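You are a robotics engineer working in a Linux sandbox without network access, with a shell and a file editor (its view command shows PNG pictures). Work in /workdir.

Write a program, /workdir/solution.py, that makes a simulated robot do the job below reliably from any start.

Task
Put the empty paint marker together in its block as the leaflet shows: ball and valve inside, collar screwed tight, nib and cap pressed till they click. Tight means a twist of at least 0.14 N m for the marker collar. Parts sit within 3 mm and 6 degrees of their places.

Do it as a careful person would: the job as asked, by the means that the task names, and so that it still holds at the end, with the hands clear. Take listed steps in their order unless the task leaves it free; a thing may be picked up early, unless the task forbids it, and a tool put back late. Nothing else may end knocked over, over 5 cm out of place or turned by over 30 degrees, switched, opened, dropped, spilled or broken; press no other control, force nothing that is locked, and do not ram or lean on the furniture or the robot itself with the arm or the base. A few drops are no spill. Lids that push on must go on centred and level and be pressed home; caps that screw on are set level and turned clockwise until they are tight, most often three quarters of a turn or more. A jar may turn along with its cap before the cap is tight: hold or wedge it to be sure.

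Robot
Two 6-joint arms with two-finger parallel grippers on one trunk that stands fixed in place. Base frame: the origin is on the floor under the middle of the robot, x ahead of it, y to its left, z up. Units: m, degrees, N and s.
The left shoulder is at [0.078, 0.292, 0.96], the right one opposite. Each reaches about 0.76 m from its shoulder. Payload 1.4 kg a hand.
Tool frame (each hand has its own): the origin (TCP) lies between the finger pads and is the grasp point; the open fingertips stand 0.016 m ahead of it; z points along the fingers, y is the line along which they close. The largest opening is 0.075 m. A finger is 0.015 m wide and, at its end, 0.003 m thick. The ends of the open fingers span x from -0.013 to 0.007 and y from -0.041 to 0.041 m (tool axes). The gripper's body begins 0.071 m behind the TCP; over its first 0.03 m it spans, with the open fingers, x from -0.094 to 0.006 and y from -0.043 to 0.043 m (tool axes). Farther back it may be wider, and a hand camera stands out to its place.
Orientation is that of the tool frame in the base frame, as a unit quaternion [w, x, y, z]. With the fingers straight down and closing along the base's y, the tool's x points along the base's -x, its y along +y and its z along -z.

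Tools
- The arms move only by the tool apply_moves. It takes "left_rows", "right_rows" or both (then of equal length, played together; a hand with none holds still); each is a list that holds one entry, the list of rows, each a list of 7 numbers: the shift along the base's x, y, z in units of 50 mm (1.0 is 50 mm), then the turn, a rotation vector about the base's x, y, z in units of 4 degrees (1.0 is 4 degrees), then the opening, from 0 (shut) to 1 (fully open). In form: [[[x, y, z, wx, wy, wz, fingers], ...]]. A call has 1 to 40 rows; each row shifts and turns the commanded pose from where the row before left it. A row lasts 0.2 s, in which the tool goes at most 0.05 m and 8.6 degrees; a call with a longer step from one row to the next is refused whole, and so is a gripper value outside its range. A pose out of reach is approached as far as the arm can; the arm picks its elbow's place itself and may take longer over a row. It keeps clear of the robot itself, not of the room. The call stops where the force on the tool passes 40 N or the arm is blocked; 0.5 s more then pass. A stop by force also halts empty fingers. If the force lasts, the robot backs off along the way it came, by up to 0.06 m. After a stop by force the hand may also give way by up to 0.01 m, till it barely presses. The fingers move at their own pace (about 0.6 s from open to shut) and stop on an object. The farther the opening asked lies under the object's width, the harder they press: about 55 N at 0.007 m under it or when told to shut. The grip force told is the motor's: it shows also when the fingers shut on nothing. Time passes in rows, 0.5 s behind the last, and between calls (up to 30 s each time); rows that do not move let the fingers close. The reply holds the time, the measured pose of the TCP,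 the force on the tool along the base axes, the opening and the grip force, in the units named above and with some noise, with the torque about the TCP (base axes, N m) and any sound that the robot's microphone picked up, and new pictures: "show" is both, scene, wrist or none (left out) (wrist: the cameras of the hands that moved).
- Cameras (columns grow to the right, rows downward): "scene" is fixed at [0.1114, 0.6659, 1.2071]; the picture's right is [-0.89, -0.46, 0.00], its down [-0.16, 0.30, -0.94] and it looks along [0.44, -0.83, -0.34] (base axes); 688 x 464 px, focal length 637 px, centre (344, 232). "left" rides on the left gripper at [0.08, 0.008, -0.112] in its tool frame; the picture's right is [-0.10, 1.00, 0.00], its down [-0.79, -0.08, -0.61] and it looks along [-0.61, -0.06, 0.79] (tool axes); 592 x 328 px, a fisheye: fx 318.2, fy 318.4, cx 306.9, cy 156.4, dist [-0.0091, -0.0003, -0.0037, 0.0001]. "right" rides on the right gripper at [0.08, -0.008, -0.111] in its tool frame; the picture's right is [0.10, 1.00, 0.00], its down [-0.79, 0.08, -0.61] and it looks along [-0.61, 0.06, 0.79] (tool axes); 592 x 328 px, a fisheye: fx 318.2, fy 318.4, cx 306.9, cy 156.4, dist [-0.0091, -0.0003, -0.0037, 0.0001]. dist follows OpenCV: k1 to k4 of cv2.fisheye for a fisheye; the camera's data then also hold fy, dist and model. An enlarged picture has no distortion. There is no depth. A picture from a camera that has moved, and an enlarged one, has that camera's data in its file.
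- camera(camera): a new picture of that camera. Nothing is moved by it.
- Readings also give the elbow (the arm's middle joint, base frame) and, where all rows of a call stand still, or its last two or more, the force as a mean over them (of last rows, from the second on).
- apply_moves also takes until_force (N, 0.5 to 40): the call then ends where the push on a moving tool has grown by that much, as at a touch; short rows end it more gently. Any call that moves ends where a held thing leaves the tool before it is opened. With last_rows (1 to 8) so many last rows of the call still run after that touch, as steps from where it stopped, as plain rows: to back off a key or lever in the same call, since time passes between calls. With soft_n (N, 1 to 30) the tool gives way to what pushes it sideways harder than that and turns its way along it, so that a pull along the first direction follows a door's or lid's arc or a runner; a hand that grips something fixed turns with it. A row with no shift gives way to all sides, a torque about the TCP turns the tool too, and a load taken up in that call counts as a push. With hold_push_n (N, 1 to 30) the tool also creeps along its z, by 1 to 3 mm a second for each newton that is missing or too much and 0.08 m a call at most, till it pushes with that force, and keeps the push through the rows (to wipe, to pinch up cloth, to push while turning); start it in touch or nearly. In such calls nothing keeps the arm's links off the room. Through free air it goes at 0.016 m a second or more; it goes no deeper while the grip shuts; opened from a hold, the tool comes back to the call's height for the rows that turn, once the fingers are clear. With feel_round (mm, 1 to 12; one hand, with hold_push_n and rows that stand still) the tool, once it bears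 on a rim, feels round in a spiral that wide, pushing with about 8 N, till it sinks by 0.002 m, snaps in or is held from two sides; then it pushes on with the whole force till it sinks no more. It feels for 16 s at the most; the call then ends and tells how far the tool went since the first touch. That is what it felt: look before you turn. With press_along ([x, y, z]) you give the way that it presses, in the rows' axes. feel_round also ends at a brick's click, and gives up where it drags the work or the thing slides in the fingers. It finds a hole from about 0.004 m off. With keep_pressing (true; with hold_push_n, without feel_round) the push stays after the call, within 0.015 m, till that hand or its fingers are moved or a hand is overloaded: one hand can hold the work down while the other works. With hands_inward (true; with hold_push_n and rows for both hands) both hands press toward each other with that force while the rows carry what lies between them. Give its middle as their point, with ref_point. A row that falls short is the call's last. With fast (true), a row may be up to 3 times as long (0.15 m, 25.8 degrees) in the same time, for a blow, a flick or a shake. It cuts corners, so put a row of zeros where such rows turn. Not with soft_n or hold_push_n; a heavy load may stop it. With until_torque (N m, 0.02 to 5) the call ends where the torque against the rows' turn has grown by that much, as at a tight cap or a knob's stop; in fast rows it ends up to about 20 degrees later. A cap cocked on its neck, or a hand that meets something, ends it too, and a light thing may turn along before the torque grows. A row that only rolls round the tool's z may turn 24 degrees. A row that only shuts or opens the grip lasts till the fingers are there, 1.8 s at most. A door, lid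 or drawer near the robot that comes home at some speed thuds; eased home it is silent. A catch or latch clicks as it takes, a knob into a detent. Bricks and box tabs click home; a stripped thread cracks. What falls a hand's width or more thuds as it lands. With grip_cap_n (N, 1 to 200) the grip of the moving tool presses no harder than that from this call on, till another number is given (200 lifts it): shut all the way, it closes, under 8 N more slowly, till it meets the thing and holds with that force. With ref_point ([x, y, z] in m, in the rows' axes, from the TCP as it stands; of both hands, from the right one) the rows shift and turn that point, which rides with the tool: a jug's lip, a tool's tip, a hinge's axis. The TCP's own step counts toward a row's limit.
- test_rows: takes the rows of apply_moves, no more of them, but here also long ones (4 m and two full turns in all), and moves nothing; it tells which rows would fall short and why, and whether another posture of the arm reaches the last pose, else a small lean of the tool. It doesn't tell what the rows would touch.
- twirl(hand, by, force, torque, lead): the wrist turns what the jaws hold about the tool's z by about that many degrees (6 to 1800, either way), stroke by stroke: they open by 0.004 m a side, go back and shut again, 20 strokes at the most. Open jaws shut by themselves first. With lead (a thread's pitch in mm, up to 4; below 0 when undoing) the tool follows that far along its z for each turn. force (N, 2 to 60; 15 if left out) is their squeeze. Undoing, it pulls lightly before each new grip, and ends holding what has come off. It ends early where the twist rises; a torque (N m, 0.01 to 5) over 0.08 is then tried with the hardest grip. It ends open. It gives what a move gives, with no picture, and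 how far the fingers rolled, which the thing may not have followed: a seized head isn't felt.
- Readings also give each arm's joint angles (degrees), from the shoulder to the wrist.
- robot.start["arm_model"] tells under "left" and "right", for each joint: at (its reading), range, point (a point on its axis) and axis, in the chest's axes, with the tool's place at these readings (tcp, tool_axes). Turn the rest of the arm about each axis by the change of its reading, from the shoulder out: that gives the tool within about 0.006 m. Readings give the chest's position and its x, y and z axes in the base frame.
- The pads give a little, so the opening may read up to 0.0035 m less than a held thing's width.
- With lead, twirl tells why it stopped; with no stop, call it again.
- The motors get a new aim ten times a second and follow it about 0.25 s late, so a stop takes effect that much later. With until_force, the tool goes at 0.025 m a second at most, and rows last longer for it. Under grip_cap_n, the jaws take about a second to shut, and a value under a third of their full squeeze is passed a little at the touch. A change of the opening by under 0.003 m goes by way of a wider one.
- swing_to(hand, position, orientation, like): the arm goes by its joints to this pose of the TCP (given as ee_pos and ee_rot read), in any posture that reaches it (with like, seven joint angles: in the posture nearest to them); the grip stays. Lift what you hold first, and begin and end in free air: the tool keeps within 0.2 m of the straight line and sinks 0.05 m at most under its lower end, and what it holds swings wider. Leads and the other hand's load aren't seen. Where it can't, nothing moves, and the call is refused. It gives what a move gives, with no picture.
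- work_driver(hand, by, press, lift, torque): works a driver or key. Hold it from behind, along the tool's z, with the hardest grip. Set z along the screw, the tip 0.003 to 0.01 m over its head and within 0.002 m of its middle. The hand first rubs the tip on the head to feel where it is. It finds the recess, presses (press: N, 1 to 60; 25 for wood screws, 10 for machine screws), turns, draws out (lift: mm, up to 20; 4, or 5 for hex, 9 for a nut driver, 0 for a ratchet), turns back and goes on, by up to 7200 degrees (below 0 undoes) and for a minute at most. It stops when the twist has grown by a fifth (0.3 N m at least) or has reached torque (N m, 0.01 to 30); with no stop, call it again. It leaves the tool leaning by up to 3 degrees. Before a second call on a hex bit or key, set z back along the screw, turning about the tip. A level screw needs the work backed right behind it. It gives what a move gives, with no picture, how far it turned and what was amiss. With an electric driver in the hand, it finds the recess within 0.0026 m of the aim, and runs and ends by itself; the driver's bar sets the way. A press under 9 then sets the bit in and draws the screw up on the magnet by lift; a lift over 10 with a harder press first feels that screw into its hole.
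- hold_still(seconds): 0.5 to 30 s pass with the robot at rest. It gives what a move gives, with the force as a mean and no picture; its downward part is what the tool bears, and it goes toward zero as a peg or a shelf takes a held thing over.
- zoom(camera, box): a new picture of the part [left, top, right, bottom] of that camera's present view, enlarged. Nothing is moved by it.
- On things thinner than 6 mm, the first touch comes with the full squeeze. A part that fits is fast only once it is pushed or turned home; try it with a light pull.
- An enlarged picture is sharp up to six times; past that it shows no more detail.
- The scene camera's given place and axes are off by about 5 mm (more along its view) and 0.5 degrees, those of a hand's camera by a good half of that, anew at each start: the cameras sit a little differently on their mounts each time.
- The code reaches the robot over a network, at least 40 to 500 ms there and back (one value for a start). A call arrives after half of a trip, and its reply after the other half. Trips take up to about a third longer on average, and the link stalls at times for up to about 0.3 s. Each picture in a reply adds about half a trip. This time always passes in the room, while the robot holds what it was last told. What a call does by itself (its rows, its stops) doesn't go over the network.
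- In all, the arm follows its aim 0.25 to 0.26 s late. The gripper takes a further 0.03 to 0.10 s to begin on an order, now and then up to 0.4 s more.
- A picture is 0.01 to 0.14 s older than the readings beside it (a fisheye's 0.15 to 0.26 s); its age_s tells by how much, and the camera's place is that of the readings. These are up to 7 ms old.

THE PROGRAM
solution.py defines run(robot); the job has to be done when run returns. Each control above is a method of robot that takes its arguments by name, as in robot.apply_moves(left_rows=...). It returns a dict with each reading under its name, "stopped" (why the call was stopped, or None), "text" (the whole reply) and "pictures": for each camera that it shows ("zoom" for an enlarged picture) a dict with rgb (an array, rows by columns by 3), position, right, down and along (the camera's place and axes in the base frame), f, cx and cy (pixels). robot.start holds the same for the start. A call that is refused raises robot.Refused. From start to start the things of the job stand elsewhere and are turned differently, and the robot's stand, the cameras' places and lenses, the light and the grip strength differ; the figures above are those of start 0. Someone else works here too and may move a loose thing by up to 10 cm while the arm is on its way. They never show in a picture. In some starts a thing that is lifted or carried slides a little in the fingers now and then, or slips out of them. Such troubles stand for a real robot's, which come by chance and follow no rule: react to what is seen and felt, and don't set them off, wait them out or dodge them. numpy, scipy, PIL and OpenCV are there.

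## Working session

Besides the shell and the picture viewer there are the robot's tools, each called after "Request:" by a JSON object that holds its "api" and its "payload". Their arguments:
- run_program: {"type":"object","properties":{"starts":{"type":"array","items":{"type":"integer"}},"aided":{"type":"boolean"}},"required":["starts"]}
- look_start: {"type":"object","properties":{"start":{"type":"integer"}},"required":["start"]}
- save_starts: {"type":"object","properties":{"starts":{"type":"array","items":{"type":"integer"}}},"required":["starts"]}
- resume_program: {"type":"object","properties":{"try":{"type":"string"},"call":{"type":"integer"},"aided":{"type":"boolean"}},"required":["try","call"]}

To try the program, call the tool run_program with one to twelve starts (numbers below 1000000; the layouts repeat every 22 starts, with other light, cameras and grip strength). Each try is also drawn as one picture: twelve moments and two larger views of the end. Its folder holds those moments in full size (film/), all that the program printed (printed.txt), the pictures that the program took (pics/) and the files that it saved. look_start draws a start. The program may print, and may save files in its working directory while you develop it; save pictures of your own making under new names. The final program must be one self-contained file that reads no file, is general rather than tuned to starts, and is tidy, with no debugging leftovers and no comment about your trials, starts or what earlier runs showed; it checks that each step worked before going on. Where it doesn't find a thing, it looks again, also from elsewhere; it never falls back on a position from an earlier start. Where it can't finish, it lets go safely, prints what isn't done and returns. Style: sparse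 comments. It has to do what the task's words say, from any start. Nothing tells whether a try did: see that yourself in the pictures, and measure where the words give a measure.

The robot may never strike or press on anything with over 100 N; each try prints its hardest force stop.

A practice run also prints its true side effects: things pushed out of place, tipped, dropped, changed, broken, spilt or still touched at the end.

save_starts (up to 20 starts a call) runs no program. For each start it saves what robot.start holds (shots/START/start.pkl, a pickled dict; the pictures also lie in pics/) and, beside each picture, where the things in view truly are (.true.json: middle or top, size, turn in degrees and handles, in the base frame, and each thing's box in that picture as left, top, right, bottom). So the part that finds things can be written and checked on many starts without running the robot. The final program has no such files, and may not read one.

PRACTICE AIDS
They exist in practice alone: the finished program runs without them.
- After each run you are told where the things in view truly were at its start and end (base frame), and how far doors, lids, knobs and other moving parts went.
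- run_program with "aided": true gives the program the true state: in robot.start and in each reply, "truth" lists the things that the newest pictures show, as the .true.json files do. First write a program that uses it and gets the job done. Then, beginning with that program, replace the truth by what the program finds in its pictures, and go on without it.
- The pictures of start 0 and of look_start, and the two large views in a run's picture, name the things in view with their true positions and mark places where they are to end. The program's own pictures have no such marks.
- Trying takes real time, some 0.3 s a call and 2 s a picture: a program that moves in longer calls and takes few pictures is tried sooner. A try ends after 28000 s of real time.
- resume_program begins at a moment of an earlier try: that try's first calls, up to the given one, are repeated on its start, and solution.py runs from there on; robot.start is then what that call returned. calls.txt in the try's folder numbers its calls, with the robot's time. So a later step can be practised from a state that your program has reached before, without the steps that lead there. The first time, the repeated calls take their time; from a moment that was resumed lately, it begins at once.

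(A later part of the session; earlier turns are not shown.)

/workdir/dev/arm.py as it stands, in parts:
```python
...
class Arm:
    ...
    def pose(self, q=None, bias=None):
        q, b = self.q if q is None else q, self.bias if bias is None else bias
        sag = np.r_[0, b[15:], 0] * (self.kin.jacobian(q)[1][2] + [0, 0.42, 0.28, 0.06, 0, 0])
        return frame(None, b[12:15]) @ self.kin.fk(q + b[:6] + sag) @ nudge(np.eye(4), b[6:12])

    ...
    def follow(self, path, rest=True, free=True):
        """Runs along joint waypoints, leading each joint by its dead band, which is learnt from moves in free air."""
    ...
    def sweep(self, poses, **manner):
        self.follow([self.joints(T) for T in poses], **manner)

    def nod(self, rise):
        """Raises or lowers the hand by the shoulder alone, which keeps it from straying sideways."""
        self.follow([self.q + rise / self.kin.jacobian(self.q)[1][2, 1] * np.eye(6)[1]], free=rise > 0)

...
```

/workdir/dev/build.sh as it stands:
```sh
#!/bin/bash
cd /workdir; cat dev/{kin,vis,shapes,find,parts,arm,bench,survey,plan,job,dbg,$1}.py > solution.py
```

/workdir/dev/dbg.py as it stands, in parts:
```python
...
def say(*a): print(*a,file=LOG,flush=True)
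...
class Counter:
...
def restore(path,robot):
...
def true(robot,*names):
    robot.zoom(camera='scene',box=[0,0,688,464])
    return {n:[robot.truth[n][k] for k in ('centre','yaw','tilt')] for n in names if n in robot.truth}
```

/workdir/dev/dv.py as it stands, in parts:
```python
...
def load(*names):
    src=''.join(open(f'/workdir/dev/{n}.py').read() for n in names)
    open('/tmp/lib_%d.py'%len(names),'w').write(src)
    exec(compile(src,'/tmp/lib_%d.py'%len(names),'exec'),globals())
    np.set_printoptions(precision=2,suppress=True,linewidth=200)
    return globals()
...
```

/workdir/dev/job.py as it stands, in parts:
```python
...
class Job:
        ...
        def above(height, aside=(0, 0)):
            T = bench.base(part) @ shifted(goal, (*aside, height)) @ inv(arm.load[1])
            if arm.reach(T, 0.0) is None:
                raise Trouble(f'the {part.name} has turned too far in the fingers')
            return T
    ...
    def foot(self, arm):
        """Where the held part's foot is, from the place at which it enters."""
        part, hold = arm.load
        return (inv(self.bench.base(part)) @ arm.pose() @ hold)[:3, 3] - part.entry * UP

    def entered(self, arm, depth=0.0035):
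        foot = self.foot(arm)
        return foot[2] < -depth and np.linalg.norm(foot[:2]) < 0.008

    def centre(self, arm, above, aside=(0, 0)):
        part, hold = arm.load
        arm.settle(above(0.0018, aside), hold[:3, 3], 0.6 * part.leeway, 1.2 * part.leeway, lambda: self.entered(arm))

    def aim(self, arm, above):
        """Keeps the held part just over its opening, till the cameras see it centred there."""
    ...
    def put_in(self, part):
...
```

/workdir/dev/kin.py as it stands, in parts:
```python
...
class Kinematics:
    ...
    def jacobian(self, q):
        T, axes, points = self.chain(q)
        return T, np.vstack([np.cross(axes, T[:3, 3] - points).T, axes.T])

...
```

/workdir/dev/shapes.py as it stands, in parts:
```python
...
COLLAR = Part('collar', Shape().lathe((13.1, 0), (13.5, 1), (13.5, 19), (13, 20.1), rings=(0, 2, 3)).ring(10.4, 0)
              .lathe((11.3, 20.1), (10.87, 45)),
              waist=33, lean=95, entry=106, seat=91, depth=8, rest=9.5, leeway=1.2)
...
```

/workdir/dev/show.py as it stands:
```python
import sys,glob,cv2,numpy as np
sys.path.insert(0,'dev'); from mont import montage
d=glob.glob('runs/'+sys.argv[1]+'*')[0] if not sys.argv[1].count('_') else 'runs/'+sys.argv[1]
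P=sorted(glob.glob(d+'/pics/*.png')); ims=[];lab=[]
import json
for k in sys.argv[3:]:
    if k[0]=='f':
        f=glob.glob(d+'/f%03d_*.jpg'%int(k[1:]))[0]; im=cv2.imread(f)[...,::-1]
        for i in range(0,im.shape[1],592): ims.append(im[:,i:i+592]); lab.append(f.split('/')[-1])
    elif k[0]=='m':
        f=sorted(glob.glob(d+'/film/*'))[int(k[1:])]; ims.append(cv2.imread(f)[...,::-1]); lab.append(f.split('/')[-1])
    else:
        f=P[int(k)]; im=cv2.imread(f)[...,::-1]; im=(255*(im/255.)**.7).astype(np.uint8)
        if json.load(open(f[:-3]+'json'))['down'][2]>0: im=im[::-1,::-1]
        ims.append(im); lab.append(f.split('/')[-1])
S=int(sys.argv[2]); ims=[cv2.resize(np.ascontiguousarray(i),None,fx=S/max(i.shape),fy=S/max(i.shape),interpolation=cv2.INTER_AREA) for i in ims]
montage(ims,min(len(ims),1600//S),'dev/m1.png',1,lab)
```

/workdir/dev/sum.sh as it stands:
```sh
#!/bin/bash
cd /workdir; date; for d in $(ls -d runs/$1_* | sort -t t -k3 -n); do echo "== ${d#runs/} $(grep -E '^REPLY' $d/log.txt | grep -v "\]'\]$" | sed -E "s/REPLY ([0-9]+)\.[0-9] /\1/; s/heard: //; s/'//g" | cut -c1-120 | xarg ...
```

Request:
{"api": "run_program", "payload": {"starts": [1000,1001,1002,1003,1004,1005,1006,1007,1008,1009,1010,1011]}}

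```text
start 1000: the program ran to its end; ended at 851 s after 545 calls; force stops 0; side effects: none; picture: runs/044_start1000/film.png
truly, at the start (base frame, m): marker valve middle [0.494, 0.076, 0.775], turned 129.0 degrees; marker collar middle [0.534, -0.056, 0.78], turned 4.0 degrees; felt nib middle [0.336, -0.062, 0.757], turned -104.0 degrees; jumbo marker cap middle [0.435, -0.018, 0.782], turned 160.0 degrees; empty marker barrel middle [0.424, -0.085, 0.81], turned -135.0 degrees; marker filling board middle [0.424, -0.085, 0.767], turned -135.0 degrees; paint marker leaflet middle [0.561, -0.322, 0.873], turned -124.0 degrees
truly, at the end (base frame, m): marker valve middle [0.424, -0.085, 0.857], turned 108.0 degrees; marker collar middle [0.424, -0.085, 0.871], turned 0.0 degrees; felt nib middle [0.424, -0.085, 0.895], turned -180.0 degrees; jumbo marker cap middle [0.424, -0.085, 0.893], turned -172.0 degrees; paint marker leaflet middle [0.561, -0.322, 0.873], turned -124.0 degrees; empty marker barrel middle [0.424, -0.085, 0.81], turned -137.0 degrees; marker filling board middle [0.424, -0.085, 0.767], turned -135.0 degrees

start 1001: the program ran to its end; ended at 869 s after 561 calls; force stops 0; side effects: none; picture: runs/044_start1001/film.png
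truly, at the start (base frame, m): mixing ball middle [0.565, 0.003, 0.763], turned -163.0 degrees; marker valve middle [0.574, 0.288, 0.775], turned -111.0 degrees; marker collar middle [0.497, 0.137, 0.78], turned -102.0 degrees; felt nib middle [0.418, 0.189, 0.757], turned -74.0 degrees; jumbo marker cap middle [0.398, 0.128, 0.753], turned 91.0 degrees; empty marker barrel middle [0.51, 0.09, 0.81], turned -90.0 degrees; marker filling board middle [0.51, 0.09, 0.767], turned -90.0 degrees
truly, at the end (base frame, m): marker valve middle [0.511, 0.092, 0.857], turned -143.0 degrees; marker collar middle [0.511, 0.092, 0.871], turned -44.0 degrees; felt nib middle [0.511, 0.092, 0.895], turned -44.0 degrees; jumbo marker cap middle [0.511, 0.092, 0.893], turned -129.0 degrees; empty marker barrel middle [0.511, 0.092, 0.81], turned -87.0 degrees; marker filling board middle [0.511, 0.091, 0.767], turned -90.0 degrees

start 1002: the program ran to its end; ended at 871 s after 558 calls; force stops 0; side effects: none; picture: runs/044_start1002/film.png
truly, at the start (base frame, m): mixing ball middle [0.503, 0.025, 0.763], turned -13.0 degrees; marker valve middle [0.443, 0.045, 0.757], turned 122.0 degrees; marker collar middle [0.348, 0.009, 0.753], turned 58.0 degrees; felt nib middle [0.325, -0.01, 0.745], turned 110.0 degrees; jumbo marker cap middle [0.414, -0.142, 0.782], turned -153.0 degrees; empty marker barrel middle [0.424, -0.085, 0.81], turned -135.0 degrees; marker filling board middle [0.424, -0.085, 0.767], turned -135.0 degrees; paint marker leaflet middle [0.628, -0.257, 0.873], turned -133.0 degrees
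truly, at the end (base frame, m): marker valve middle [0.424, -0.085, 0.857], turned 105.0 degrees; marker collar middle [0.424, -0.085, 0.871], turned -135.0 degrees; felt nib middle [0.424, -0.085, 0.895], turned -135.0 degrees; jumbo marker cap middle [0.424, -0.085, 0.893], turned -168.0 degrees; paint marker leaflet middle [0.628, -0.257, 0.873], turned -133.0 degrees; empty marker barrel middle [0.424, -0.085, 0.81], turned -133.0 degrees; marker filling board middle [0.424, -0.085, 0.767], turned -135.0 degrees

start 1003: the program ran to its end; ended at 1014 s after 635 calls; force stops 0; side effects: none; picture: runs/044_start1003/film.png
truly, at the start (base frame, m): mixing ball middle [0.404, 0.17, 0.763], turned 9.0 degrees; marker valve middle [0.511, -0.023, 0.775], turned -43.0 degrees; marker collar middle [0.529, 0.148, 0.753], turned 140.0 degrees; felt nib middle [0.304, 0.037, 0.757], turned -117.0 degrees; jumbo marker cap middle [0.56, 0.011, 0.782], turned -158.0 degrees; empty marker barrel middle [0.438, 0.071, 0.81], turned -45.0 degrees; marker filling board middle [0.438, 0.071, 0.767], turned -45.0 degrees; paint marker leaflet middle [0.58, 0.296, 0.873], turned -51.0 degrees
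truly, at the end (base frame, m): marker valve middle [0.439, 0.071, 0.857], turned -46.0 degrees; marker collar middle [0.439, 0.071, 0.871], turned 154.0 degrees; felt nib middle [0.439, 0.071, 0.895], turned -26.0 degrees; jumbo marker cap middle [0.439, 0.071, 0.893], turned -138.0 degrees; paint marker leaflet middle [0.58, 0.296, 0.873], turned -51.0 degrees; empty marker barrel middle [0.439, 0.071, 0.81], turned -45.0 degrees; marker filling board middle [0.438, 0.071, 0.767], turned -45.0 degrees

start 1004: the program ran to its end; ended at 1150 s after 736 calls; force stops 0; side effects: none; picture: runs/044_start1004/film.png
truly, at the start (base frame, m): mixing ball middle [0.48, 0.033, 0.763], turned 110.0 degrees; marker valve middle [0.457, 0.097, 0.775], turned -41.0 degrees; marker collar middle [0.604, -0.093, 0.78], turned -16.0 degrees; felt nib middle [0.461, -0.044, 0.757], turned -79.0 degrees; jumbo marker cap middle [0.494, 0.199, 0.764], turned -18.0 degrees; empty marker barrel middle [0.509, 0.071, 0.81], turned -45.0 degrees; marker filling board middle [0.509, 0.071, 0.767], turned -45.0 degrees
truly, at the end (base frame, m): marker valve middle [0.51, 0.075, 0.857], turned -53.0 degrees; marker collar middle [0.512, 0.082, 0.879], turned 66.0 degrees; felt nib middle [0.461, -0.044, 0.757], turned -79.0 degrees; jumbo marker cap middle [0.496, 0.201, 0.764], turned -19.0 degrees; empty marker barrel middle [0.51, 0.075, 0.81], turned -53.0 degrees; marker filling board middle [0.509, 0.075, 0.767], turned -45.0 degrees; paint marker leaflet middle [0.752, 0.236, 0.873], turned -42.0 degrees
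the collar catches on the rim
the collar is not seen by the turning hand
the collar was not found
the collar was not found
the collar was not found
the collar was not found
FAILED collar

start 1005: the program ran to its end; ended at 1213 s after 786 calls; force stops 0; side effects: none; picture: runs/044_start1005/film.png
truly, at the start (base frame, m): marker valve middle [0.579, 0.135, 0.775], turned -46.0 degrees; marker collar middle [0.459, -0.088, 0.753], turned 89.0 degrees; felt nib middle [0.465, 0.001, 0.757], turned -19.0 degrees; jumbo marker cap middle [0.524, -0.301, 0.753], turned -173.0 degrees; empty marker barrel middle [0.56, -0.06, 0.81], turned -90.0 degrees; marker filling board middle [0.56, -0.06, 0.767], turned -90.0 degrees
truly, at the end (base frame, m): marker valve middle [0.555, -0.055, 0.857], turned -105.0 degrees; marker collar middle [0.555, -0.055, 0.871], turned 15.0 degrees; felt nib middle [0.555, -0.055, 0.895], turned 15.0 degrees; jumbo marker cap middle [0.555, -0.055, 0.893], turned -44.0 degrees; empty marker barrel middle [0.555, -0.055, 0.81], turned -90.0 degrees

start 1006: the program ran to its end; ended at 939 s after 599 calls; force stops 0; side effects: none; picture: runs/044_start1006/film.png
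truly, at the start (base frame, m): mixing ball middle [0.525, 0.108, 0.763], turned -113.0 degrees; marker valve middle [0.475, 0.222, 0.748], turned -167.0 degrees; marker collar middle [0.456, -0.051, 0.78], turned -29.0 degrees; felt nib middle [0.482, 0.044, 0.775], turned -90.0 degrees; jumbo marker cap middle [0.506, -0.236, 0.754], turned -11.0 degrees; empty marker barrel middle [0.51, -0.01, 0.81], turned -90.0 degrees; marker filling board middle [0.51, -0.01, 0.767], turned -90.0 degrees; paint marker leaflet middle [0.703, 0.102, 0.873], turned -86.0 degrees
truly, at the end (base frame, m): marker valve middle [0.508, -0.009, 0.857], turned 104.0 degrees; marker collar middle [0.508, -0.009, 0.871], turned -32.0 degrees; felt nib middle [0.508, -0.009, 0.895], turned -32.0 degrees; jumbo marker cap middle [0.508, -0.009, 0.893], turned 133.0 degrees; empty marker barrel middle [0.508, -0.009, 0.81], turned -91.0 degrees

start 1007: the program ran to its end; ended at 971 s after 616 calls; force stops 0; side effects: none; picture: runs/044_start1007/film.png
truly, at the start (base frame, m): mixing ball middle [0.463, -0.151, 0.763], turned -123.0 degrees; marker valve middle [0.466, 0.036, 0.775], turned 27.0 degrees; marker collar middle [0.458, -0.094, 0.78], turned -164.0 degrees; felt nib middle [0.5, -0.002, 0.775], turned 168.0 degrees; jumbo marker cap middle [0.54, -0.128, 0.782], turned -92.0 degrees; empty marker barrel middle [0.51, 0.04, 0.81], turned -90.0 degrees; marker filling board middle [0.51, 0.04, 0.767], turned -90.0 degrees
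truly, at the end (base frame, m): marker valve middle [0.511, 0.04, 0.857], turned 1.0 degrees; marker collar middle [0.511, 0.04, 0.871], turned -147.0 degrees; felt nib middle [0.511, 0.04, 0.895], turned 33.0 degrees; jumbo marker cap middle [0.511, 0.04, 0.893], turned -73.0 degrees; empty marker barrel middle [0.511, 0.04, 0.81], turned -89.0 degrees

start 1008: the program ran to its end; ended at 1072 s after 538 calls; force stops 0; side effects: none; picture: runs/044_start1008/film.png
truly, at the start (base frame, m): mixing ball middle [0.481, 0.088, 0.763], turned -103.0 degrees; marker valve middle [0.53, -0.023, 0.775], turned 133.0 degrees; marker collar middle [0.458, 0.164, 0.762], turned -120.0 degrees; felt nib middle [0.442, -0.078, 0.757], turned -100.0 degrees; jumbo marker cap middle [0.452, -0.012, 0.782], turned -15.0 degrees; empty marker barrel middle [0.438, 0.071, 0.81], turned -45.0 degrees; marker filling board middle [0.438, 0.071, 0.767], turned -45.0 degrees; paint marker leaflet middle [0.616, 0.28, 0.873], turned -41.0 degrees
truly, at the end (base frame, m): marker valve middle [0.439, 0.071, 0.857], turned 123.0 degrees; marker collar middle [0.439, 0.071, 0.871], turned -132.0 degrees; felt nib middle [0.439, 0.071, 0.895], turned -132.0 degrees; jumbo marker cap middle [0.439, 0.071, 0.893], turned -25.0 degrees; paint marker leaflet middle [0.616, 0.28, 0.873], turned -41.0 degrees; empty marker barrel middle [0.439, 0.071, 0.81], turned -44.0 degrees; marker filling board middle [0.439, 0.071, 0.767], turned -45.0 degrees

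start 1009: the program ran to its end; ended at 947 s after 567 calls; force stops 0; side effects: none; picture: runs/044_start1009/film.png
truly, at the start (base frame, m): mixing ball middle [0.565, 0.225, 0.763], turned 59.0 degrees; marker valve middle [0.434, 0.211, 0.757], turned 126.0 degrees; marker collar middle [0.564, 0.018, 0.78], turned 152.0 degrees; felt nib middle [0.513, 0.096, 0.775], turned -123.0 degrees; jumbo marker cap middle [0.487, 0.211, 0.782], turned 154.0 degrees; empty marker barrel middle [0.51, 0.04, 0.81], turned -90.0 degrees; marker filling board middle [0.51, 0.04, 0.767], turned -90.0 degrees
truly, at the end (base frame, m): marker valve middle [0.511, 0.04, 0.857], turned 110.0 degrees; marker collar middle [0.51, 0.041, 0.871], turned 106.0 degrees; jumbo marker cap middle [0.51, 0.041, 0.893], turned 138.0 degrees; empty marker barrel middle [0.51, 0.041, 0.81], turned -89.0 degrees

start 1010: the program ran to its end; ended at 901 s after 573 calls; force stops 0; side effects: none; picture: runs/044_start1010/film.png
truly, at the start (base frame, m): mixing ball middle [0.459, 0.17, 0.763], turned 44.0 degrees; marker valve middle [0.513, -0.043, 0.757], turned 60.0 degrees; marker collar middle [0.595, -0.105, 0.78], turned 40.0 degrees; felt nib middle [0.363, 0.049, 0.757], turned -135.0 degrees; jumbo marker cap middle [0.527, 0.214, 0.754], turned -50.0 degrees; empty marker barrel middle [0.509, 0.071, 0.81], turned -45.0 degrees; marker filling board middle [0.509, 0.071, 0.767], turned -45.0 degrees; paint marker leaflet middle [0.617, 0.31, 0.873], turned -49.0 degrees
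truly, at the end (base frame, m): marker valve middle [0.509, 0.07, 0.857], turned 76.0 degrees; marker collar middle [0.509, 0.07, 0.871], turned 68.0 degrees; felt nib middle [0.509, 0.07, 0.895], turned -111.0 degrees; jumbo marker cap middle [0.509, 0.07, 0.893], turned -157.0 degrees; paint marker leaflet middle [0.617, 0.31, 0.873], turned -49.0 degrees; empty marker barrel middle [0.509, 0.07, 0.81], turned -45.0 degrees; marker filling board middle [0.509, 0.07, 0.767], turned -45.0 degrees

start 1011: the program ran to its end; ended at 1368 s after 629 calls; force stops 0; side effects: none; picture: runs/044_start1011/film.png
truly, at the start (base frame, m): mixing ball middle [0.419, 0.172, 0.763], turned 164.0 degrees; marker valve middle [0.513, -0.071, 0.775], turned -15.0 degrees; marker collar middle [0.628, 0.017, 0.753], turned 135.0 degrees; felt nib middle [0.436, -0.091, 0.757], turned 59.0 degrees; jumbo marker cap middle [0.422, -0.057, 0.753], turned 139.0 degrees; empty marker barrel middle [0.438, 0.071, 0.81], turned -45.0 degrees; marker filling board middle [0.438, 0.071, 0.767], turned -45.0 degrees; paint marker leaflet middle [0.634, 0.17, 0.873], turned -41.0 degrees
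truly, at the end (base frame, m): marker valve middle [0.438, 0.071, 0.857], turned -2.0 degrees; marker collar middle [0.438, 0.071, 0.871], turned 78.0 degrees; felt nib middle [0.438, 0.071, 0.895], turned 77.0 degrees; jumbo marker cap middle [0.438, 0.071, 0.893], turned -166.0 degrees; empty marker barrel middle [0.438, 0.071, 0.81], turned -45.0 degrees; paint marker leaflet middle [0.634, 0.17, 0.873], turned -41.0 degrees; marker filling board middle [0.438, 0.07, 0.767], turned -45.0 degrees
no clear way for the right arm
no clear way for the right arm
```

```bash
cd /workdir && dev/sum.sh 044 | cut -c1-200 && sed -n '/#### collar/,$p' runs/044_start1004/log.txt | grep -v '^reg.*\[0\.\] \[0\.\]' | cut -c1-170 | head -120
```

```text
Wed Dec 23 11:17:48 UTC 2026
== 044_start1000 154[thud] 708[snap] 840[snap] DONE True
== 044_start1001 159[thud] 694[snap] 857[snap] DONE True
== 044_start1002 165[thud] 754[snap] 860[snap] DONE True
== 044_start1003 152[thud] 881[snap] 1002[snap] DONE True
== 044_start1004 181[thud] FAILED collar
  1 TROUBLE the collar catches on the rim [attempt, g, install, put_in, enter]
  1 TROUBLE the collar is not seen by the turning hand [attempt, g, install, g, screw, follow_collar]
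  4 TROUBLE the collar was not found [attempt, g, install, put_in, fetch, locate]
== 044_start1005 155[thud] 1066[snap] 1201[snap] DONE True
== 044_start1006 174[thud] 768[snap] 927[snap] DONE True
== 044_start1007 168[thud] 845[snap] 959[snap] DONE True
== 044_start1008 208[thud] 901[snap] 1057[snap] DONE True
== 044_start1009 163[thud] 734[snap] 934[snap] DONE True
== 044_start1010 161[thud] 712[snap] 890[snap] DONE True
== 044_start1011 221[thud] 1174[snap] 1354[snap] DONE True
  2 TROUBLE no clear way for the right arm [attempt, g, install, g, screw, hold_barrel, go, travel]
#### collar cpu 35
CHECKPOINT 2ins1 168
track [ 0.34 -0.43  0.    0.    0.   -0.76] (0.8681817357378486, 0.7689061667062957)
review nib 0.904325122470762
review cap 0.9133152883494285
review collar 0.8357658347635604
inspect collar 2 [array([1.76, 0.83, 1.  ]), array([ 1.09,  0.35, -1.  ])]
cost 1.284930209031431
pick collar right [-0.71  0.   -0.71  0.04] (0.02256902748545337, 0.03856902748545337, array([-0.02, -0.01,  0.06]))
fit 11 recheck [ 0.27  0.12 -0.21 -0.11  0.06  0.  ] 0.8814085841886158 0
fit 12 recheck [ 0.72  0.31  0.05  0.02 -0.27 -0.  ] 0.8317292421591762 0
gripped collar 0.0208 31.5
watch [-0.05  0.03  0.01 -3.99 -1.82  0.  ] [0.52 0.78] [False, True, True]
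unplaced 0.5521197968940346 [58.] [-1.04 -1.84  0.01]
fit 13 collar [-0.91 -0.67 -2.11 -0.51 -0.3  -0.  ] [0.7  0.82] [122. 117.]
watch [-0.03 -0.08  0.   -7.71 -4.04  0.  ] [0.37 0.81] [False, True, True]
unplaced 0.5592372376550563 [89.] [ 0.5  -1.77 -0.96]
fit 14 collar [-0.62  1.22  0.23  0.23 -0.06  0.  ] [0.79 0.77] [140. 115.]
aimed [-0.75 -0.11  2.21]
dip [-0.59 -0.1  -1.9 ] [ 0.2 -0.6 -0.1]
dip [ 0.05 -0.59 -1.38] [-1.3 -1.4 -0.1]
dip [ 0.73 -0.59 -1.85] [1.5 0.9 1.1]
watch [-0.1  -0.1   0.   -4.47  0.09  0.  ] [0.42 0.74] [False, True, True]
unplaced 0.5610804006105921 [92.] [-0.46 -0.75 -1.53]
fit 15 collar [ 0.39 -0.58 -0.31  0.1  -0.01  0.  ] [0.74 0.81] [142. 116.]
aimed [ 0.83 -0.33  1.01]
dip [ 0.75 -0.77 -1.12] [-0.6 -0.2  0.2]
dip [-0.88 -0.87 -1.88] [ 0.7  0.1 -0.3]
dip [ 0.16 -0.63 -0.59] [ 0.2 -0.7  0. ]
watch [ 0.06 -0.01  0.01 11.    4.98 -0.  ] [0.54 0.64] [False, True, True]
unplaced 0.5147786787582384 [90.] [-1.01  1.5  -1.53]
fit 16 collar [ 1.31 -2.11  0.23  0.64  0.64  0.  ] [0.8  0.66] [140. 116.]
aimed [1.06 0.33 3.02]
dip [ 0.99  0.45 -2.11] [-2.3 -2.3 -0.4]
dip [-0.15 -1.07 -0.35] [1.  1.4 1.1]
dip [ 0.3  -0.28 -1.92] [-0.5 -0.9 -0.3]
watch [-0.06 -0.09  0.01  1.85  5.5  -0.  ] [0.42 0.73] [False, True, True]
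unplaced 0.5191169265330371 [91.] [-0.4  -0.33 -1.74]
fit 17 collar [-1.2   2.25 -0.07 -0.02 -0.01  0.  ] [0.71 0.78] [145. 116.]
aimed [-1.63  0.21  1.29]
watch [-0.12 -0.2   0.01 -2.35  5.3   0.  ] [0.42 0.73] [False, True, True]
unplaced 0.5270759381975021 [92.] [-0.94 -0.43 -1.37]
fit 18 collar [ 0.13 -0.68 -0.06 -0.53 -0.3   0.  ] [0.77 0.84] [146. 116.]
aimed [ 0.63 -0.19  1.43]
dip [ 0.43 -0.78 -1.79] [0.5 0.8 0.3]
dip [-0.21 -1.06 -2.21] [-0.2  0.3  0.7]
dip [ 0.39  0.1  -2.11] [-0.8 -1.1 -0.2]
watch [-0.02 -0.07  0.   -4.27  0.74 -0.  ] [0.36 0.77] [False, True, True]
unplaced 0.5266629050767293 [92.] [-0.52 -0.98 -1.57]
fit 19 collar [-0.57  0.74  0.04  0.22  0.38  0.  ] [0.79 0.74] [145. 116.]
aimed [-0.68 -0.47  2.15]
dip [-0.58 -0.5  -1.94] [-1.5 -1.5 -0.8]
dip [ 0.78 -0.73 -2.08] [0.4 0.6 0.3]
dip [ 0.08  0.56 -0.48] [0.4 1.2 1.2]
watch [-0.11 -0.05  0.01  6.33  8.71 -0.  ] [0.52 0.7 ] [False, True, True]
unplaced 0.5507800639700423 [91.] [-0.81  0.47 -1.07]
fit 20 collar [ 1.09 -1.31  0.44  0.38 -0.01 -0.  ] [0.78 0.66] [142. 116.]
aimed [0.69 0.25 3.12]
dip [ 1.14 -0.05 -1.85] [-1.1 -0.8 -0.3]
settled 6 [-0.08 -0.19 -1.39 -4.33  7.15 -0.15]
dip [ 0.95  0.93 -0.2 ] [-1.5 -1.5  0.7]
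dip [-1.66 -0.61 -1.74] [1.4 0.6 0.8]
TROUBLE the collar catches on the rim ['attempt', 'g', 'install', 'put_in', 'enter']
CHECKPOINT 2ins2 341
track [ 0.52 -0.49  0.    0.    0.   -0.44] (0.8748918663847164, 0.7772039868372554)
review nib 0.8983276420724782
review cap 0.9113443705126181
watch [-0.03  0.18  0.01  1.82  5.64 -0.  ] [0.8 0.7] [True, True]
fit 21 collar [  0.49  -0.23   2.32  -0.65 -11.47   0.23] [0.81 0.78] [234. 163.]
seated collar 9.31951563570374 [-145.02    0.49 -138.08    0.19]
CHECKPOINT 2scr1 349
track [ 0.46 -0.34  0.    0.    0.   -0.21] (0.8781930411640175, 0.7689346419552394)
review nib 0.9036626584647124
review cap 0.8979045413073585
twist cost 3.7677666994811285
reg right [0.89] [212.] [ 1.29 -2.87  0.33  2.95  4.37 -4.76]
fit 22 collar [-1.51  1.56  0.37 -0.29 -2.65 -0.  ] [0.88] [243.]
followed 9.31951563570374 [  -1.04    1.33  100.69  -16.61 -247.76    4.54]
collar grip 24.1
idle [0.05 0.04 0.06 0.06 0.09 0.08 0.05 0.04 0.05 0.04 0.06]
fit 23 collar [-0.93  0.31 -0.12 -2.53 -5.67 -0.02] [0.87] [233.]
followed 9.195968523407066 [  -1.96    1.64  100.56  -61.11 -347.03    8.83]
collar grip 21.1
end 0.04
fit 24 collar [ 0.6   0.78  0.49  2.6  -0.01  0.  ] [0.85] [231.]
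followed 9.689663862304826 [  -1.37    2.42  101.06  -15.9  -347.33    0.9 ]
collar grip 21.2
end 0.03
fit 25 collar [ 6.65 -2.16 -0.01  2.06  0.24 -0.  ] [0.44] [210.]
TROUBLE the collar is not seen by the turning hand ['attempt', 'g', 'install', 'g', 'screw', 'follow_collar']
CHECKPOINT 2ins3 408
track [-0.1  -0.06  0.    0.    0.    0.14] (0.8737705740899336, 0.768850005468508)
review nib 0.9036857056695382
review cap 0.9019078280797529
watch [-0.02  0.22  0.01  0.28  1.97 -0.  ] [0.82 0.77] [True, True]
fit 26 collar [ -0.39  -0.99   1.61   2.27 -10.48   0.04] [0.37 0.36] [240. 163.]
reg right [0.93] [206.] [ 0.65 -0.03 -3.23 -6.19  4.3   0.24]
detected [('cap', np.float64(1.83), array([500.45, 199.3 , 766.93]), 1), ('nib', np.float64(1.8), array([459.88, -42.37, 760.  ]), 1), ('collar', np.float64(0.63), array(
barrel 0.7612485203337818
inspect collar 0 []
detected [('cap', np.float64(1.85), array([500.24, 199.47, 766.96]), 1), ('nib', np.float64(1.76), array([459.93, -42.23, 759.97]), 1)]
barrel 0.7450646265723695
TROUBLE the collar was not found ['attempt', 'g', 'install', 'put_in', 'fetch', 'locate']
CHECKPOINT 2ins4 490
track [ 0.15 -0.08  0.    0.    0.    0.03] (0.8818576369620112, 0.7601940743199297)
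review cap 0.9046308157052825
review nib 0.9008572309673819
watch [-0.25 -0.14  0.    5.54  7.85  0.  ] [0.77 0.69] [True, True]
fit 27 collar [-0.97  0.25 -1.62 -6.52  2.49 -0.08] [0.29 0.47] [240. 164.]
detected [('nib', np.float64(1.84), array([460.12, -42.34, 759.99]), 1), ('cap', np.float64(1.83), array([500.34, 199.39, 767.04]), 1)]
barrel 0.8024664864158777
detected [('cap', np.float64(1.83), array([500.58, 199.27, 766.92]), 1), ('nib', np.float64(1.8), array([460.17, -42.49, 760.03]), 1)]
barrel 0.7824170278648015
TROUBLE the collar was not found ['attempt', 'g', 'install', 'put_in', 'fetch', 'locate']
CHECKPOINT 2ins5 572
track [ 0.14 -0.07  0.    0.    0.   -0.05] (0.8813117522578321, 0.7670016732205748)
review cap 0.9140147924282996
review nib 0.8999511939590016
watch [-0.25 -0.15  0.    3.72  7.42  0.  ] [0.76 0.69] [True, True]
fit 28 collar [-0.97  0.74  0.75 -4.88  3.11 -0.01] [0.26 0.51] [239. 165.]
```

View /workdir/runs/044_start1004/film.png

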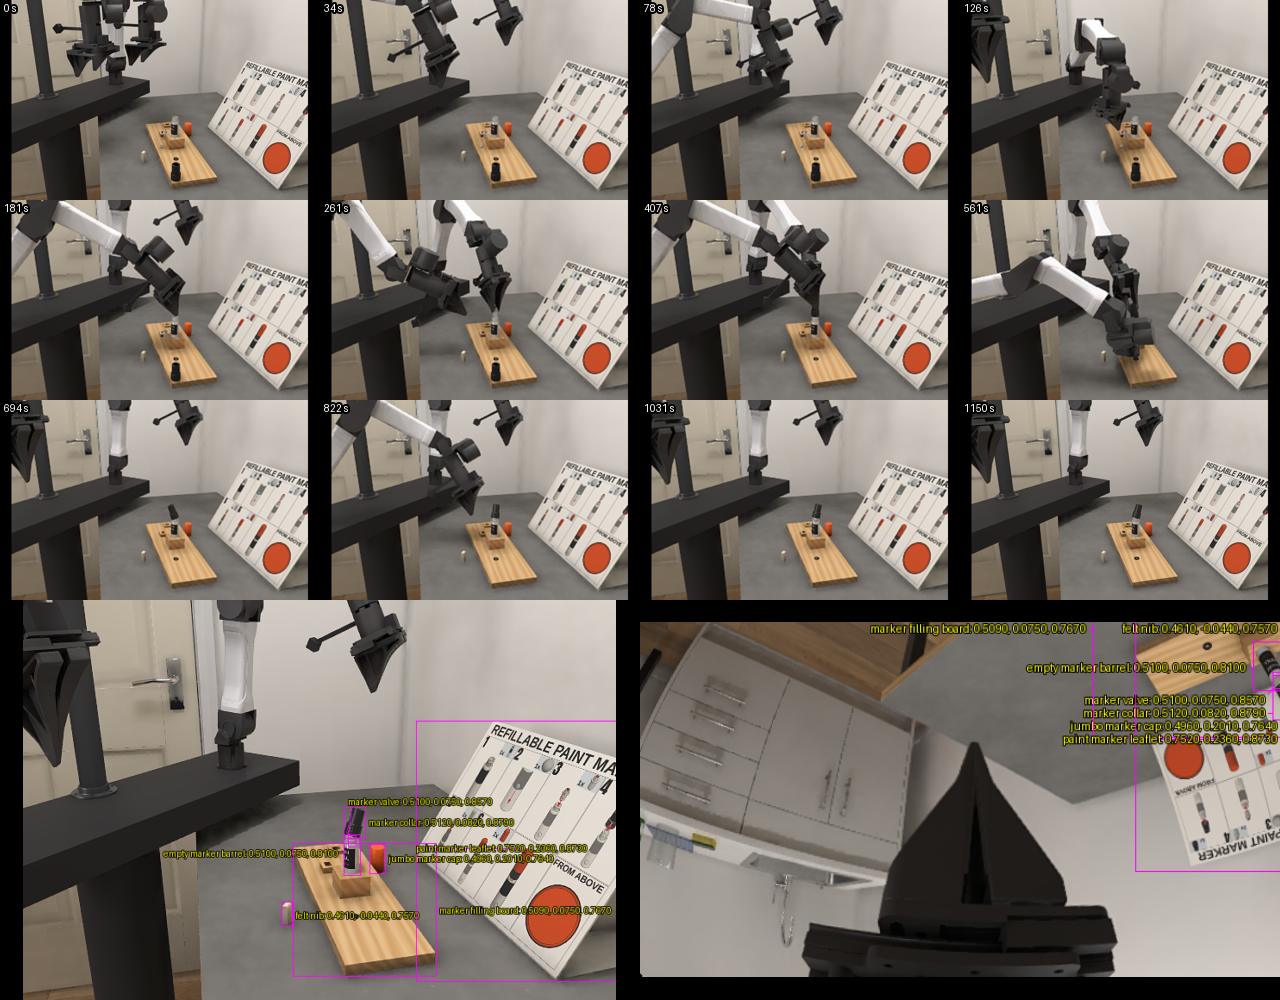

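```bash
cd /workdir && cat > dev/dips.py <<'EOF'
import sys,re,glob,collections
import numpy as np
part=sys.argv[1]
for r in sys.argv[2:]:
  for d in sorted(glob.glob(f'/workdir/runs/{r}_*')):
    cur=None; out=[]; hold=''
    for l in open(d+'/log.txt'):
        if l.startswith('####'): cur=l.split()[1]
        if cur!=part: continue
        if l.startswith('pick'): hold=l.split()[2]+' '+l[l.index('['):l.index(']')+1]
        if l.startswith('dip'):
            v=np.fromstring(l[l.index('[')+1:l.index(']')],sep=' '); out.append('%.1f'%v[2])
    print(d[-13:].split('/')[-1],hold,len(out),' '.join(out))
EOF
python dev/dips.py collar 042 043 044
```

```text
042_start111 right [-0.57  0.   -0.82  0.04] 4 -2.4 -2.8 -2.5 -4.4
042_start115 left [-0.97  0.   -0.26  0.04] 4 -0.4 -0.2 -0.1 -4.5
042_start29 right [-0.64  0.   -0.77  0.04] 10 -1.9 -0.4 -0.3 -1.1 -1.9 -0.1 -0.0 -1.5 0.2 -4.8
042_start43 left [-0.91 -0.   -0.42  0.04] 7 -2.3 -0.6 -0.6 -2.4 -0.6 -0.8 -5.0
042_start45 right [-0.57 -0.   -0.82  0.04] 4 -2.0 -2.0 -2.0 -4.2
042_start48 right [-0.97 -0.   -0.26  0.04] 3 1.7 -3.8 -6.5
042_start51 right [-0.64  0.   -0.77  0.04] 3 -0.2 -0.0 -4.8
042_start60 right [-0.57  0.   -0.82  0.04] 1 -5.5
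042_start61 left [-0.57  0.   -0.82  0.04] 1 -5.9
042_start63 right [-0.71  0.   -0.71  0.04] 5 -1.9 -0.3 -0.3 -0.5 -3.8
042_start64 right [-0.64  0.   -0.77  0.04] 16 -2.5 -0.7 -0.5 -1.8 -0.5 -2.0 -0.4 -0.6 -0.3 -0.3 -0.5 -0.2 -0.2 -0.1 -2.2 -5.3
042_start76 right [-0.5   0.   -0.87  0.04] 4 -1.8 -0.3 -0.3 -7.7
043_start29 right [-0.64 -0.   -0.77  0.04] 2 -2.1 -5.9
043_start48 left [ 0.71 -0.   -0.71  0.04] 3 0.4 -1.3 -4.9
043_start60 right [-0.64  0.   -0.77  0.04] 1 -5.9
043_start61 left [-0.57  0.   -0.82  0.04] 2 -2.2 -6.3
043_start65 left [-0.91  0.   -0.42  0.04] 18 -2.2 -0.1 -0.3 -1.9 0.2 -1.9 0.3 0.6 0.5 0.2 0.1 -0.2 0.3 0.3 0.4 0.0 -2.2 -0.3
043_start66 left [-0.64  0.   -0.77  0.04] 11 -0.2 -1.8 -0.2 -1.9 -2.0 -1.9 -2.2 -2.0 -2.1 -2.0 -5.3
043_start67 right [-0.57  0.   -0.82  0.04] 2 -0.7 -5.2
043_start68 left [-0.91 -0.   -0.42  0.04] 12 -1.8 -2.0 -1.8 -1.7 -1.9 -1.7 -1.6 -1.3 -1.4 0.2 -1.8 -3.6
043_start69 right [-0.57 -0.   -0.82  0.04] 5 -2.0 -1.9 -1.8 -1.8 -4.2
043_start70 left [ 0.71  0.   -0.71  0.04] 1 -4.3
043_start71 left [-0.97  0.   -0.26  0.04] 2 -1.7 -5.8
043_start72 right [-0.57  0.   -0.82  0.04] 2 -2.1 -4.9
044_start1000 right [-0.5  -0.   -0.87  0.04] 3 -2.0 -2.0 -6.3
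044_start1001 left [-0.64 -0.   -0.77  0.04] 1 -5.0
044_start1002 right [-0.87 -0.   -0.5   0.04] 4 -1.8 0.3 0.2 -6.2
044_start1003 right [-1.    0.   -0.09  0.03] 13 -2.5 -2.3 -2.5 -2.2 -0.6 -2.2 -2.3 -2.1 -2.3 -1.6 -0.3 -2.0 -4.9
044_start1004 right [-0.71  0.   -0.71  0.04] 18 -1.9 -1.4 -1.9 -1.1 -1.9 -0.6 -2.1 -0.3 -1.9 -1.8 -2.2 -2.1 -1.9 -2.1 -0.5 -1.9 -0.2 -1.7
044_start1005 right [ 0.71  0.   -0.71  0.04] 6 -1.0 -1.4 -1.0 -1.0 0.4 -5.1
044_start1006 right [-0.57  0.   -0.82  0.04] 3 -0.2 0.0 -3.6
044_start1007 left [-0.57 -0.   -0.82  0.04] 1 -5.8
044_start1008 left [-0.42 -0.   -0.91  0.04] 1 -5.6
044_start1009 right [-0.77 -0.   -0.64  0.04] 2 -2.3 -4.0
044_start1010 right [-0.64  0.   -0.77  0.04] 3 -2.7 -1.6 -6.1
044_start1011 left [-0.87  0.   -0.5   0.04] 3 -2.1 -0.4 -4.2
```

```bash
cd /workdir && for p in valve nib cap; do echo $p; python dev/dips.py $p 042 043 044 | sed -E 's/.*\] //' | awk '{printf "%s ", $1} END {print ""}'; done; rm -f dev/m1.png; python dev/show.py runs/044_start1004 420 f14 f18 f21
```

```text
valve
1 1 1 2 1 2 1 1 1 2 1 1 1 1 1 1 1 1 1 2 1 1 2 1 1 1 1 1 2 1 1 1 2 1 2 1 
nib
1 1 1 1 1 042_start48 3 1 2 3 1 2 1 4 1 1 1 2 1 1 1 3 1 1 1 2 1 1 044_start1004 4 1 2 1 2 1 1 
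cap
2 1 1 1 1 042_start48 4 1 1 1 1 3 1 2 1 1 1 1 1 1 1 1 1 3 1 4 1 1 044_start1004 1 1 1 1 1 1 1 Traceback (most recent call last):
  File "/workdir/dev/show.py", line 8, in <module>
    f=glob.glob(d+'/f%03d_*.jpg'%int(k[1:]))[0]; im=cv2.imread(f)[...,::-1]
      ~~~~~~~~~~~~~~~~~~~~~~~~~~~~~~~~~~~~~~^^^
IndexError: list index out of range
```

```bash
cd /workdir && cat dev/show.py; ls runs/044_start1004 | head -30; grep -h "CHECKPOINT 2ins1" runs/044_start1003/log.txt runs/043_start68/log.txt runs/043_start66/log.txt runs/043_start65/log.txt; python - <<'EOF'
import json,glob
f=sorted(glob.glob('/workdir/shots/0/pics/*.true.json'))[0]
print(json.load(open(f))[:2] if isinstance(json.load(open(f)),list) else str(json.load(open(f)))[:900])
EOF
cat dev/e16.py | head -40
```

```text
import sys,glob,cv2,numpy as np
sys.path.insert(0,'dev'); from mont import montage
d=glob.glob('runs/'+sys.argv[1]+'*')[0] if not sys.argv[1].count('_') else 'runs/'+sys.argv[1]
P=sorted(glob.glob(d+'/pics/*.png')); ims=[];lab=[]
import json
for k in sys.argv[3:]:
    if k[0]=='f':
        f=glob.glob(d+'/f%03d_*.jpg'%int(k[1:]))[0]; im=cv2.imread(f)[...,::-1]
        for i in range(0,im.shape[1],592): ims.append(im[:,i:i+592]); lab.append(f.split('/')[-1])
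    elif k[0]=='m':
        f=sorted(glob.glob(d+'/film/*'))[int(k[1:])]; ims.append(cv2.imread(f)[...,::-1]); lab.append(f.split('/')[-1])
    else:
        f=P[int(k)]; im=cv2.imread(f)[...,::-1]; im=(255*(im/255.)**.7).astype(np.uint8)
        if json.load(open(f[:-3]+'json'))['down'][2]>0: im=im[::-1,::-1]
        ims.append(im); lab.append(f.split('/')[-1])
S=int(sys.argv[2]); ims=[cv2.resize(np.ascontiguousarray(i),None,fx=S/max(i.shape),fy=S/max(i.shape),interpolation=cv2.INTER_AREA) for i in ims]
montage(ims,min(len(ims),1600//S),'dev/m1.png',1,lab)
calls.txt
ck_0ins1.pkl
ck_1ins1.pkl
ck_2ins1.pkl
ck_2ins2.pkl
ck_2ins3.pkl
ck_2ins4.pkl
ck_2ins5.pkl
ck_2ins6.pkl
ck_2scr1.pkl
f001_recheck.jpg
f002_recheck.jpg
f003_ball.jpg
f004_ball.jpg
f005_recheck.jpg
f006_recheck.jpg
f007_valve.jpg
f008_valve.jpg
f009_valve.jpg
f010_valve.jpg
f011_recheck.jpg
f012_recheck.jpg
f013_collar.jpg
f014_collar.jpg
f015_collar.jpg
f016_collar.jpg
f017_collar.jpg
f018_collar.jpg
f019_collar.jpg
f020_collar.jpg
CHECKPOINT 2ins1 151
CHECKPOINT 2ins1 178
CHECKPOINT 2ins1 186
CHECKPOINT 2ins1 149
{'time_s': 0.0, 'things': [{'name': 'mixing ball', 'centre': [0.538, 0.167, 0.763], 'size': [0.011, 0.011, 0.011], 'yaw': -108.0, 'tilt': 0, 'foot_top_z': [0.758, 0.769]}, {'name': 'marker valve', 'centre': [0.582, 0.169, 0.775], 'size': [0.019, 0.019, 0.034], 'yaw': 52.0, 'tilt': 0, 'foot_top_z': [0.758, 0.792], 'box': [310, 200, 321, 218]}, {'name': 'marker collar', 'centre': [0.481, 0.163, 0.762], 'size': [0.027, 0.027, 0.045], 'yaw': 114.0, 'tilt': 0, 'foot_top_z': [0.74, 0.785], 'box': [294, 141, 313, 172]}, {'name': 'felt nib', 'centre': [0.498, 0.032, 0.775], 'size': [0.015, 0.01, 0.034], 'yaw': -74.0, 'tilt': 0, 'foot_top_z': [0.758, 0.792]}, {'name': 'jumbo marker cap', 'centre': [0.53, -0.098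, 0.782], 'size': [0.028, 0.028, 0.048], 'yaw': -72.0, 'tilt': 0, 'foot_top_z': [0.758, 0.806], 'box': [150, 188, 163, 201]}, {'name': 'empty marker barrel', 'centre': [0.56, 0.04, 0.81], '
def run(robot):
    robot=Counter(robot); b=Bench(robot); out=[]
    b.park(*b.arms); out.append((None,b.overview(),[]))
    for y,arm in itertools.product((0,.12),b.arms):
        b.park(arm.mate)
        ok=b.go_look(arm,np.array([.5,y*(1 if arm.name=='left' else -1),.75]),.47,35*DEG)
        say(arm.name,ok,np.degrees(arm.q),arm.pose()[:3,3])
        if ok:
            say('fingers',b.find_fingers(arm),arm.mount[:3,3]*1000)
            out.append((arm.name,b.picture(arm),[b.picture(arm,side=s) for s in (-1,1)]))
    for _,v,hs in out:
        for w in [v]+hs: del w.soft
    checkpoint('high',robot,(b,out))
```

```bash
cd /workdir && cat > dev/e17.py <<'EOF'
import glob
SRC='044_start1004'; CK='2ins1'
DOWN,SIDE,NS=1.5,1.5,8
class Stop(Exception): pass
def rub(self,arm,k):
    a=2.4*k
    F=np.array([SIDE*math.cos(a),SIDE*math.sin(a),-DOWN])
    point=(arm.pose()@arm.load[1])[:3,3]
    J=arm.kin.jacobian(arm.q+arm.bias[:6])[1]
    dq=J.T@np.r_[F,np.cross(point-arm.pose()[:3,3],F)]/arm.STIFFNESS
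    arm.follow([arm.q+dq],free=False)
def rub2(self,arm,above,k,r=.003,z=-.006):
    a=2.4*k
    arm.sweep([above(z,r*np.array([math.cos(a),math.sin(a)]))],free=False)
def trial(self,arm,above):
    rng=np.random.default_rng(0)
    for t in range(12):
        if t%2==0: self.aim(arm,above)
        self.centre(arm,above,rng.normal(size=2)*.0003)
        arm.nod(-0.005-self.foot(arm)[2])
        say('TRIAL',t,'dip',self.foot(arm)*1000)
        for k in range(NS):
            if self.entered(arm): break
            rub2(self,arm,above,k+t,(.002,.0035,.005)[t%3])
            say('   rub',(.002,.0035,.005)[t%3],self.foot(arm)*1000,arm.force)
        arm.nod(0.003-self.foot(arm)[2])
    raise Stop
def run(robot):
    robot=Counter(robot); J=restore(glob.glob(f'/workdir/runs/{SRC}/ck_{CK}.pkl')[0],robot)
    Job.enter=trial
    try: J.put_in(COLLAR)
    except Stop: pass
EOF
dev/build.sh e17
```

```text
(no output)
```

Request:
{"api": "resume_program", "payload": {"try": "044_start1004", "call": 168, "aided": true}}

```text
start 1004: the program crashed; ended at 412 s after 101 calls; force stops 0; side effects: jm collar is still touched; picture: runs/045_start1004/film.png
truly, at the start (base frame, m): mixing ball middle [0.48, 0.033, 0.763], turned 110.0 degrees; marker valve middle [0.457, 0.097, 0.775], turned -41.0 degrees; marker collar middle [0.604, -0.093, 0.78], turned -16.0 degrees; felt nib middle [0.461, -0.044, 0.757], turned -79.0 degrees; jumbo marker cap middle [0.494, 0.199, 0.764], turned -18.0 degrees; empty marker barrel middle [0.509, 0.071, 0.81], turned -45.0 degrees; marker filling board middle [0.509, 0.071, 0.767], turned -45.0 degrees
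truly, at the end (base frame, m): marker valve middle [0.506, 0.069, 0.865], turned -45.0 degrees; marker collar middle [0.506, 0.068, 0.886], turned 13.0 degrees; felt nib middle [0.461, -0.044, 0.757], turned -79.0 degrees; jumbo marker cap middle [0.494, 0.199, 0.764], turned -18.0 degrees; empty marker barrel middle [0.508, 0.07, 0.818], turned -45.0 degrees; marker filling board middle [0.509, 0.071, 0.767], turned -45.0 degrees; paint marker leaflet middle [0.752, 0.236, 0.873], turned -42.0 degrees
Traceback (most recent call last):
  File "solution.py", line 2248, in run
    try: J.put_in(COLLAR)
         ~~~~~~~~^^^^^^^^
  File "solution.py", line 1999, in put_in
    self.enter(arm, above)
    ~~~~~~~~~~^^^^^^^^^^^^
  File "solution.py", line 2235, in trial
    if t%2==0: self.aim(arm,above)
               ~~~~~~~~^^^^^^^^^^^
  File "solution.py", line 1915, in aim
    self.centre(arm, above)
    ~~~~~~~~~~~^^^^^^^^^^^^
  File "solution.py", line 1909, in centre
    arm.settle(above(0.0018, aside), hold[:3, 3], 0.6 * part.leeway, 1.2 * part.leeway, lambda: self.entered(arm))
    ~~~~~~~~~~^^^^^^^^^^^^^^^^^^^^^^^^^^^^^^^^^^^^^^^^^^^^^^^^^^^^^^^^^^^^^^^^^^^^^^^^^^^^^^^^^^^^^^^^^^^^^^^^^^^^
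  File "solution.py", line 960, in settle
    raise Trouble(f'the {self.name} hand does not get to its place')
<run_path>.Trouble: the right hand does not get to its place
```

```bash
cd /workdir && grep -E "TRIAL|rub|aimed" runs/045_start1004/log.txt | head -70
```

```text
aimed [-1.32 -0.18  2.38]
aimed [-0.97 -0.24  2.54]
TRIAL 0 dip [-0.49 -0.88 -2.27]
   rub 0.002 [ 1.78  2.22 -1.97] [0.4 1.3 0. ]
   rub 0.002 [-0.13  3.11 -2.02] [-1.  0.  1.]
   rub 0.002 [ 1.33  0.54 -1.96] [1.9 1.3 0. ]
   rub 0.002 [ 1.07  1.81 -2.14] [-2.5 -2.5  0. ]
   rub 0.002 [-1.08  2.61 -2.  ] [0.2 0.5 1.7]
   rub 0.002 [ 1.04  2.38 -1.91] [-0.9  0.5  1.7]
   rub 0.002 [ 0.53  4.32 -1.71] [-0.2 -0.4  0.6]
   rub 0.002 [-0.28  2.58 -1.77] [1.5 1.  1.1]
TRIAL 1 dip [-0.62 -1.08 -1.76]
   rub 0.0035 [-2.7   3.2  -5.82] [0.8 0.8 0.2]
aimed [0.48 1.56 2.05]
aimed [-0.44  0.21  1.1 ]
TRIAL 2 dip [-0.96 -0.45 -2.31]
   rub 0.005 [-0.57 -2.51 -7.38] [ 1.8  1.3 -0.8]
TRIAL 3 dip [-1.58 -2.53 -5.43]
```

```bash
cd /workdir && cat > dev/e17.py <<'EOF'
import glob
SRC='044_start1004'; CK='2ins1'
class Stop(Exception): pass
def sway(self,arm,aside,z=-.0048):
    J=arm.kin.jacobian(arm.q)[1]
    q=arm.q+(z-self.foot(arm)[2])/J[2,1]*np.eye(6)[1]
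    arm.follow([np.r_[yaw,q[1:]] for yaw in np.linspace(q[0],aside,int(abs(aside-q[0])*np.linalg.norm(J[:2,0])/.0015)+2)[1:]],free=False)
def trial(self,arm,above):
    rng=np.random.default_rng(0)
    for t in range(14):
        if t%2==0: self.aim(arm,above)
        self.centre(arm,above,rng.normal(size=2)*.0003)
        arm.nod(-0.0045-self.foot(arm)[2])
        say('TRIAL',t,'dip',self.foot(arm)*1000)
        q0=arm.q[0]; r=np.linalg.norm(arm.kin.jacobian(arm.q)[1][:2,0])
        for k in range(5):
            if self.entered(arm,.003): break
            sway(self,arm,q0+(-1)**(k+t)*.005/r)
            say('   rub',self.foot(arm)*1000,arm.force)
        arm.follow([np.r_[q0,arm.q[1:]]],free=False)
        arm.nod(0.003-self.foot(arm)[2])
        z=true(self.robot,'barrel')['barrel'][0][2]
        if z>.812: say('TRIAL lifted'); break
    raise Stop
def run(robot):
    robot=Counter(robot); J=restore(glob.glob(f'/workdir/runs/{SRC}/ck_{CK}.pkl')[0],robot)
    Job.enter=trial
    try: J.put_in(COLLAR)
    except (Stop,Trouble) as e: say('TRIAL end',e)
EOF
dev/build.sh e17
```

```text
(no output)
```

Request:
{"api": "resume_program", "payload": {"try": "044_start1004", "call": 168, "aided": true}}

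```text
start 1004: the program ran to its end; ended at 356 s after 49 calls; force stops 0; side effects: jm collar is still touched; picture: runs/046_start1004/film.png
truly, at the start (base frame, m): mixing ball middle [0.48, 0.033, 0.763], turned 110.0 degrees; marker valve middle [0.457, 0.097, 0.775], turned -41.0 degrees; marker collar middle [0.604, -0.093, 0.78], turned -16.0 degrees; felt nib middle [0.461, -0.044, 0.757], turned -79.0 degrees; jumbo marker cap middle [0.494, 0.199, 0.764], turned -18.0 degrees; empty marker barrel middle [0.509, 0.071, 0.81], turned -45.0 degrees; marker filling board middle [0.509, 0.071, 0.767], turned -45.0 degrees
truly, at the end (base frame, m): marker valve middle [0.509, 0.07, 0.865], turned -43.0 degrees; marker collar middle [0.509, 0.07, 0.886], turned 12.0 degrees; felt nib middle [0.461, -0.044, 0.757], turned -79.0 degrees; jumbo marker cap middle [0.494, 0.199, 0.764], turned -18.0 degrees; empty marker barrel middle [0.51, 0.071, 0.818], turned -45.0 degrees; marker filling board middle [0.509, 0.071, 0.767], turned -45.0 degrees; paint marker leaflet middle [0.752, 0.236, 0.873], turned -42.0 degrees
```

```bash
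cd /workdir && grep -E "TRIAL|rub" runs/046_start1004/log.txt | head -70
```

```text
TRIAL 0 dip [ 0.76 -0.19 -1.33]
   rub [-3.39 -0.47 -4.7 ] [ 1.1 -0.3 -0.1]
TRIAL 1 dip [ 0.34  0.08 -7.89]
TRIAL lifted
TRIAL end 
```

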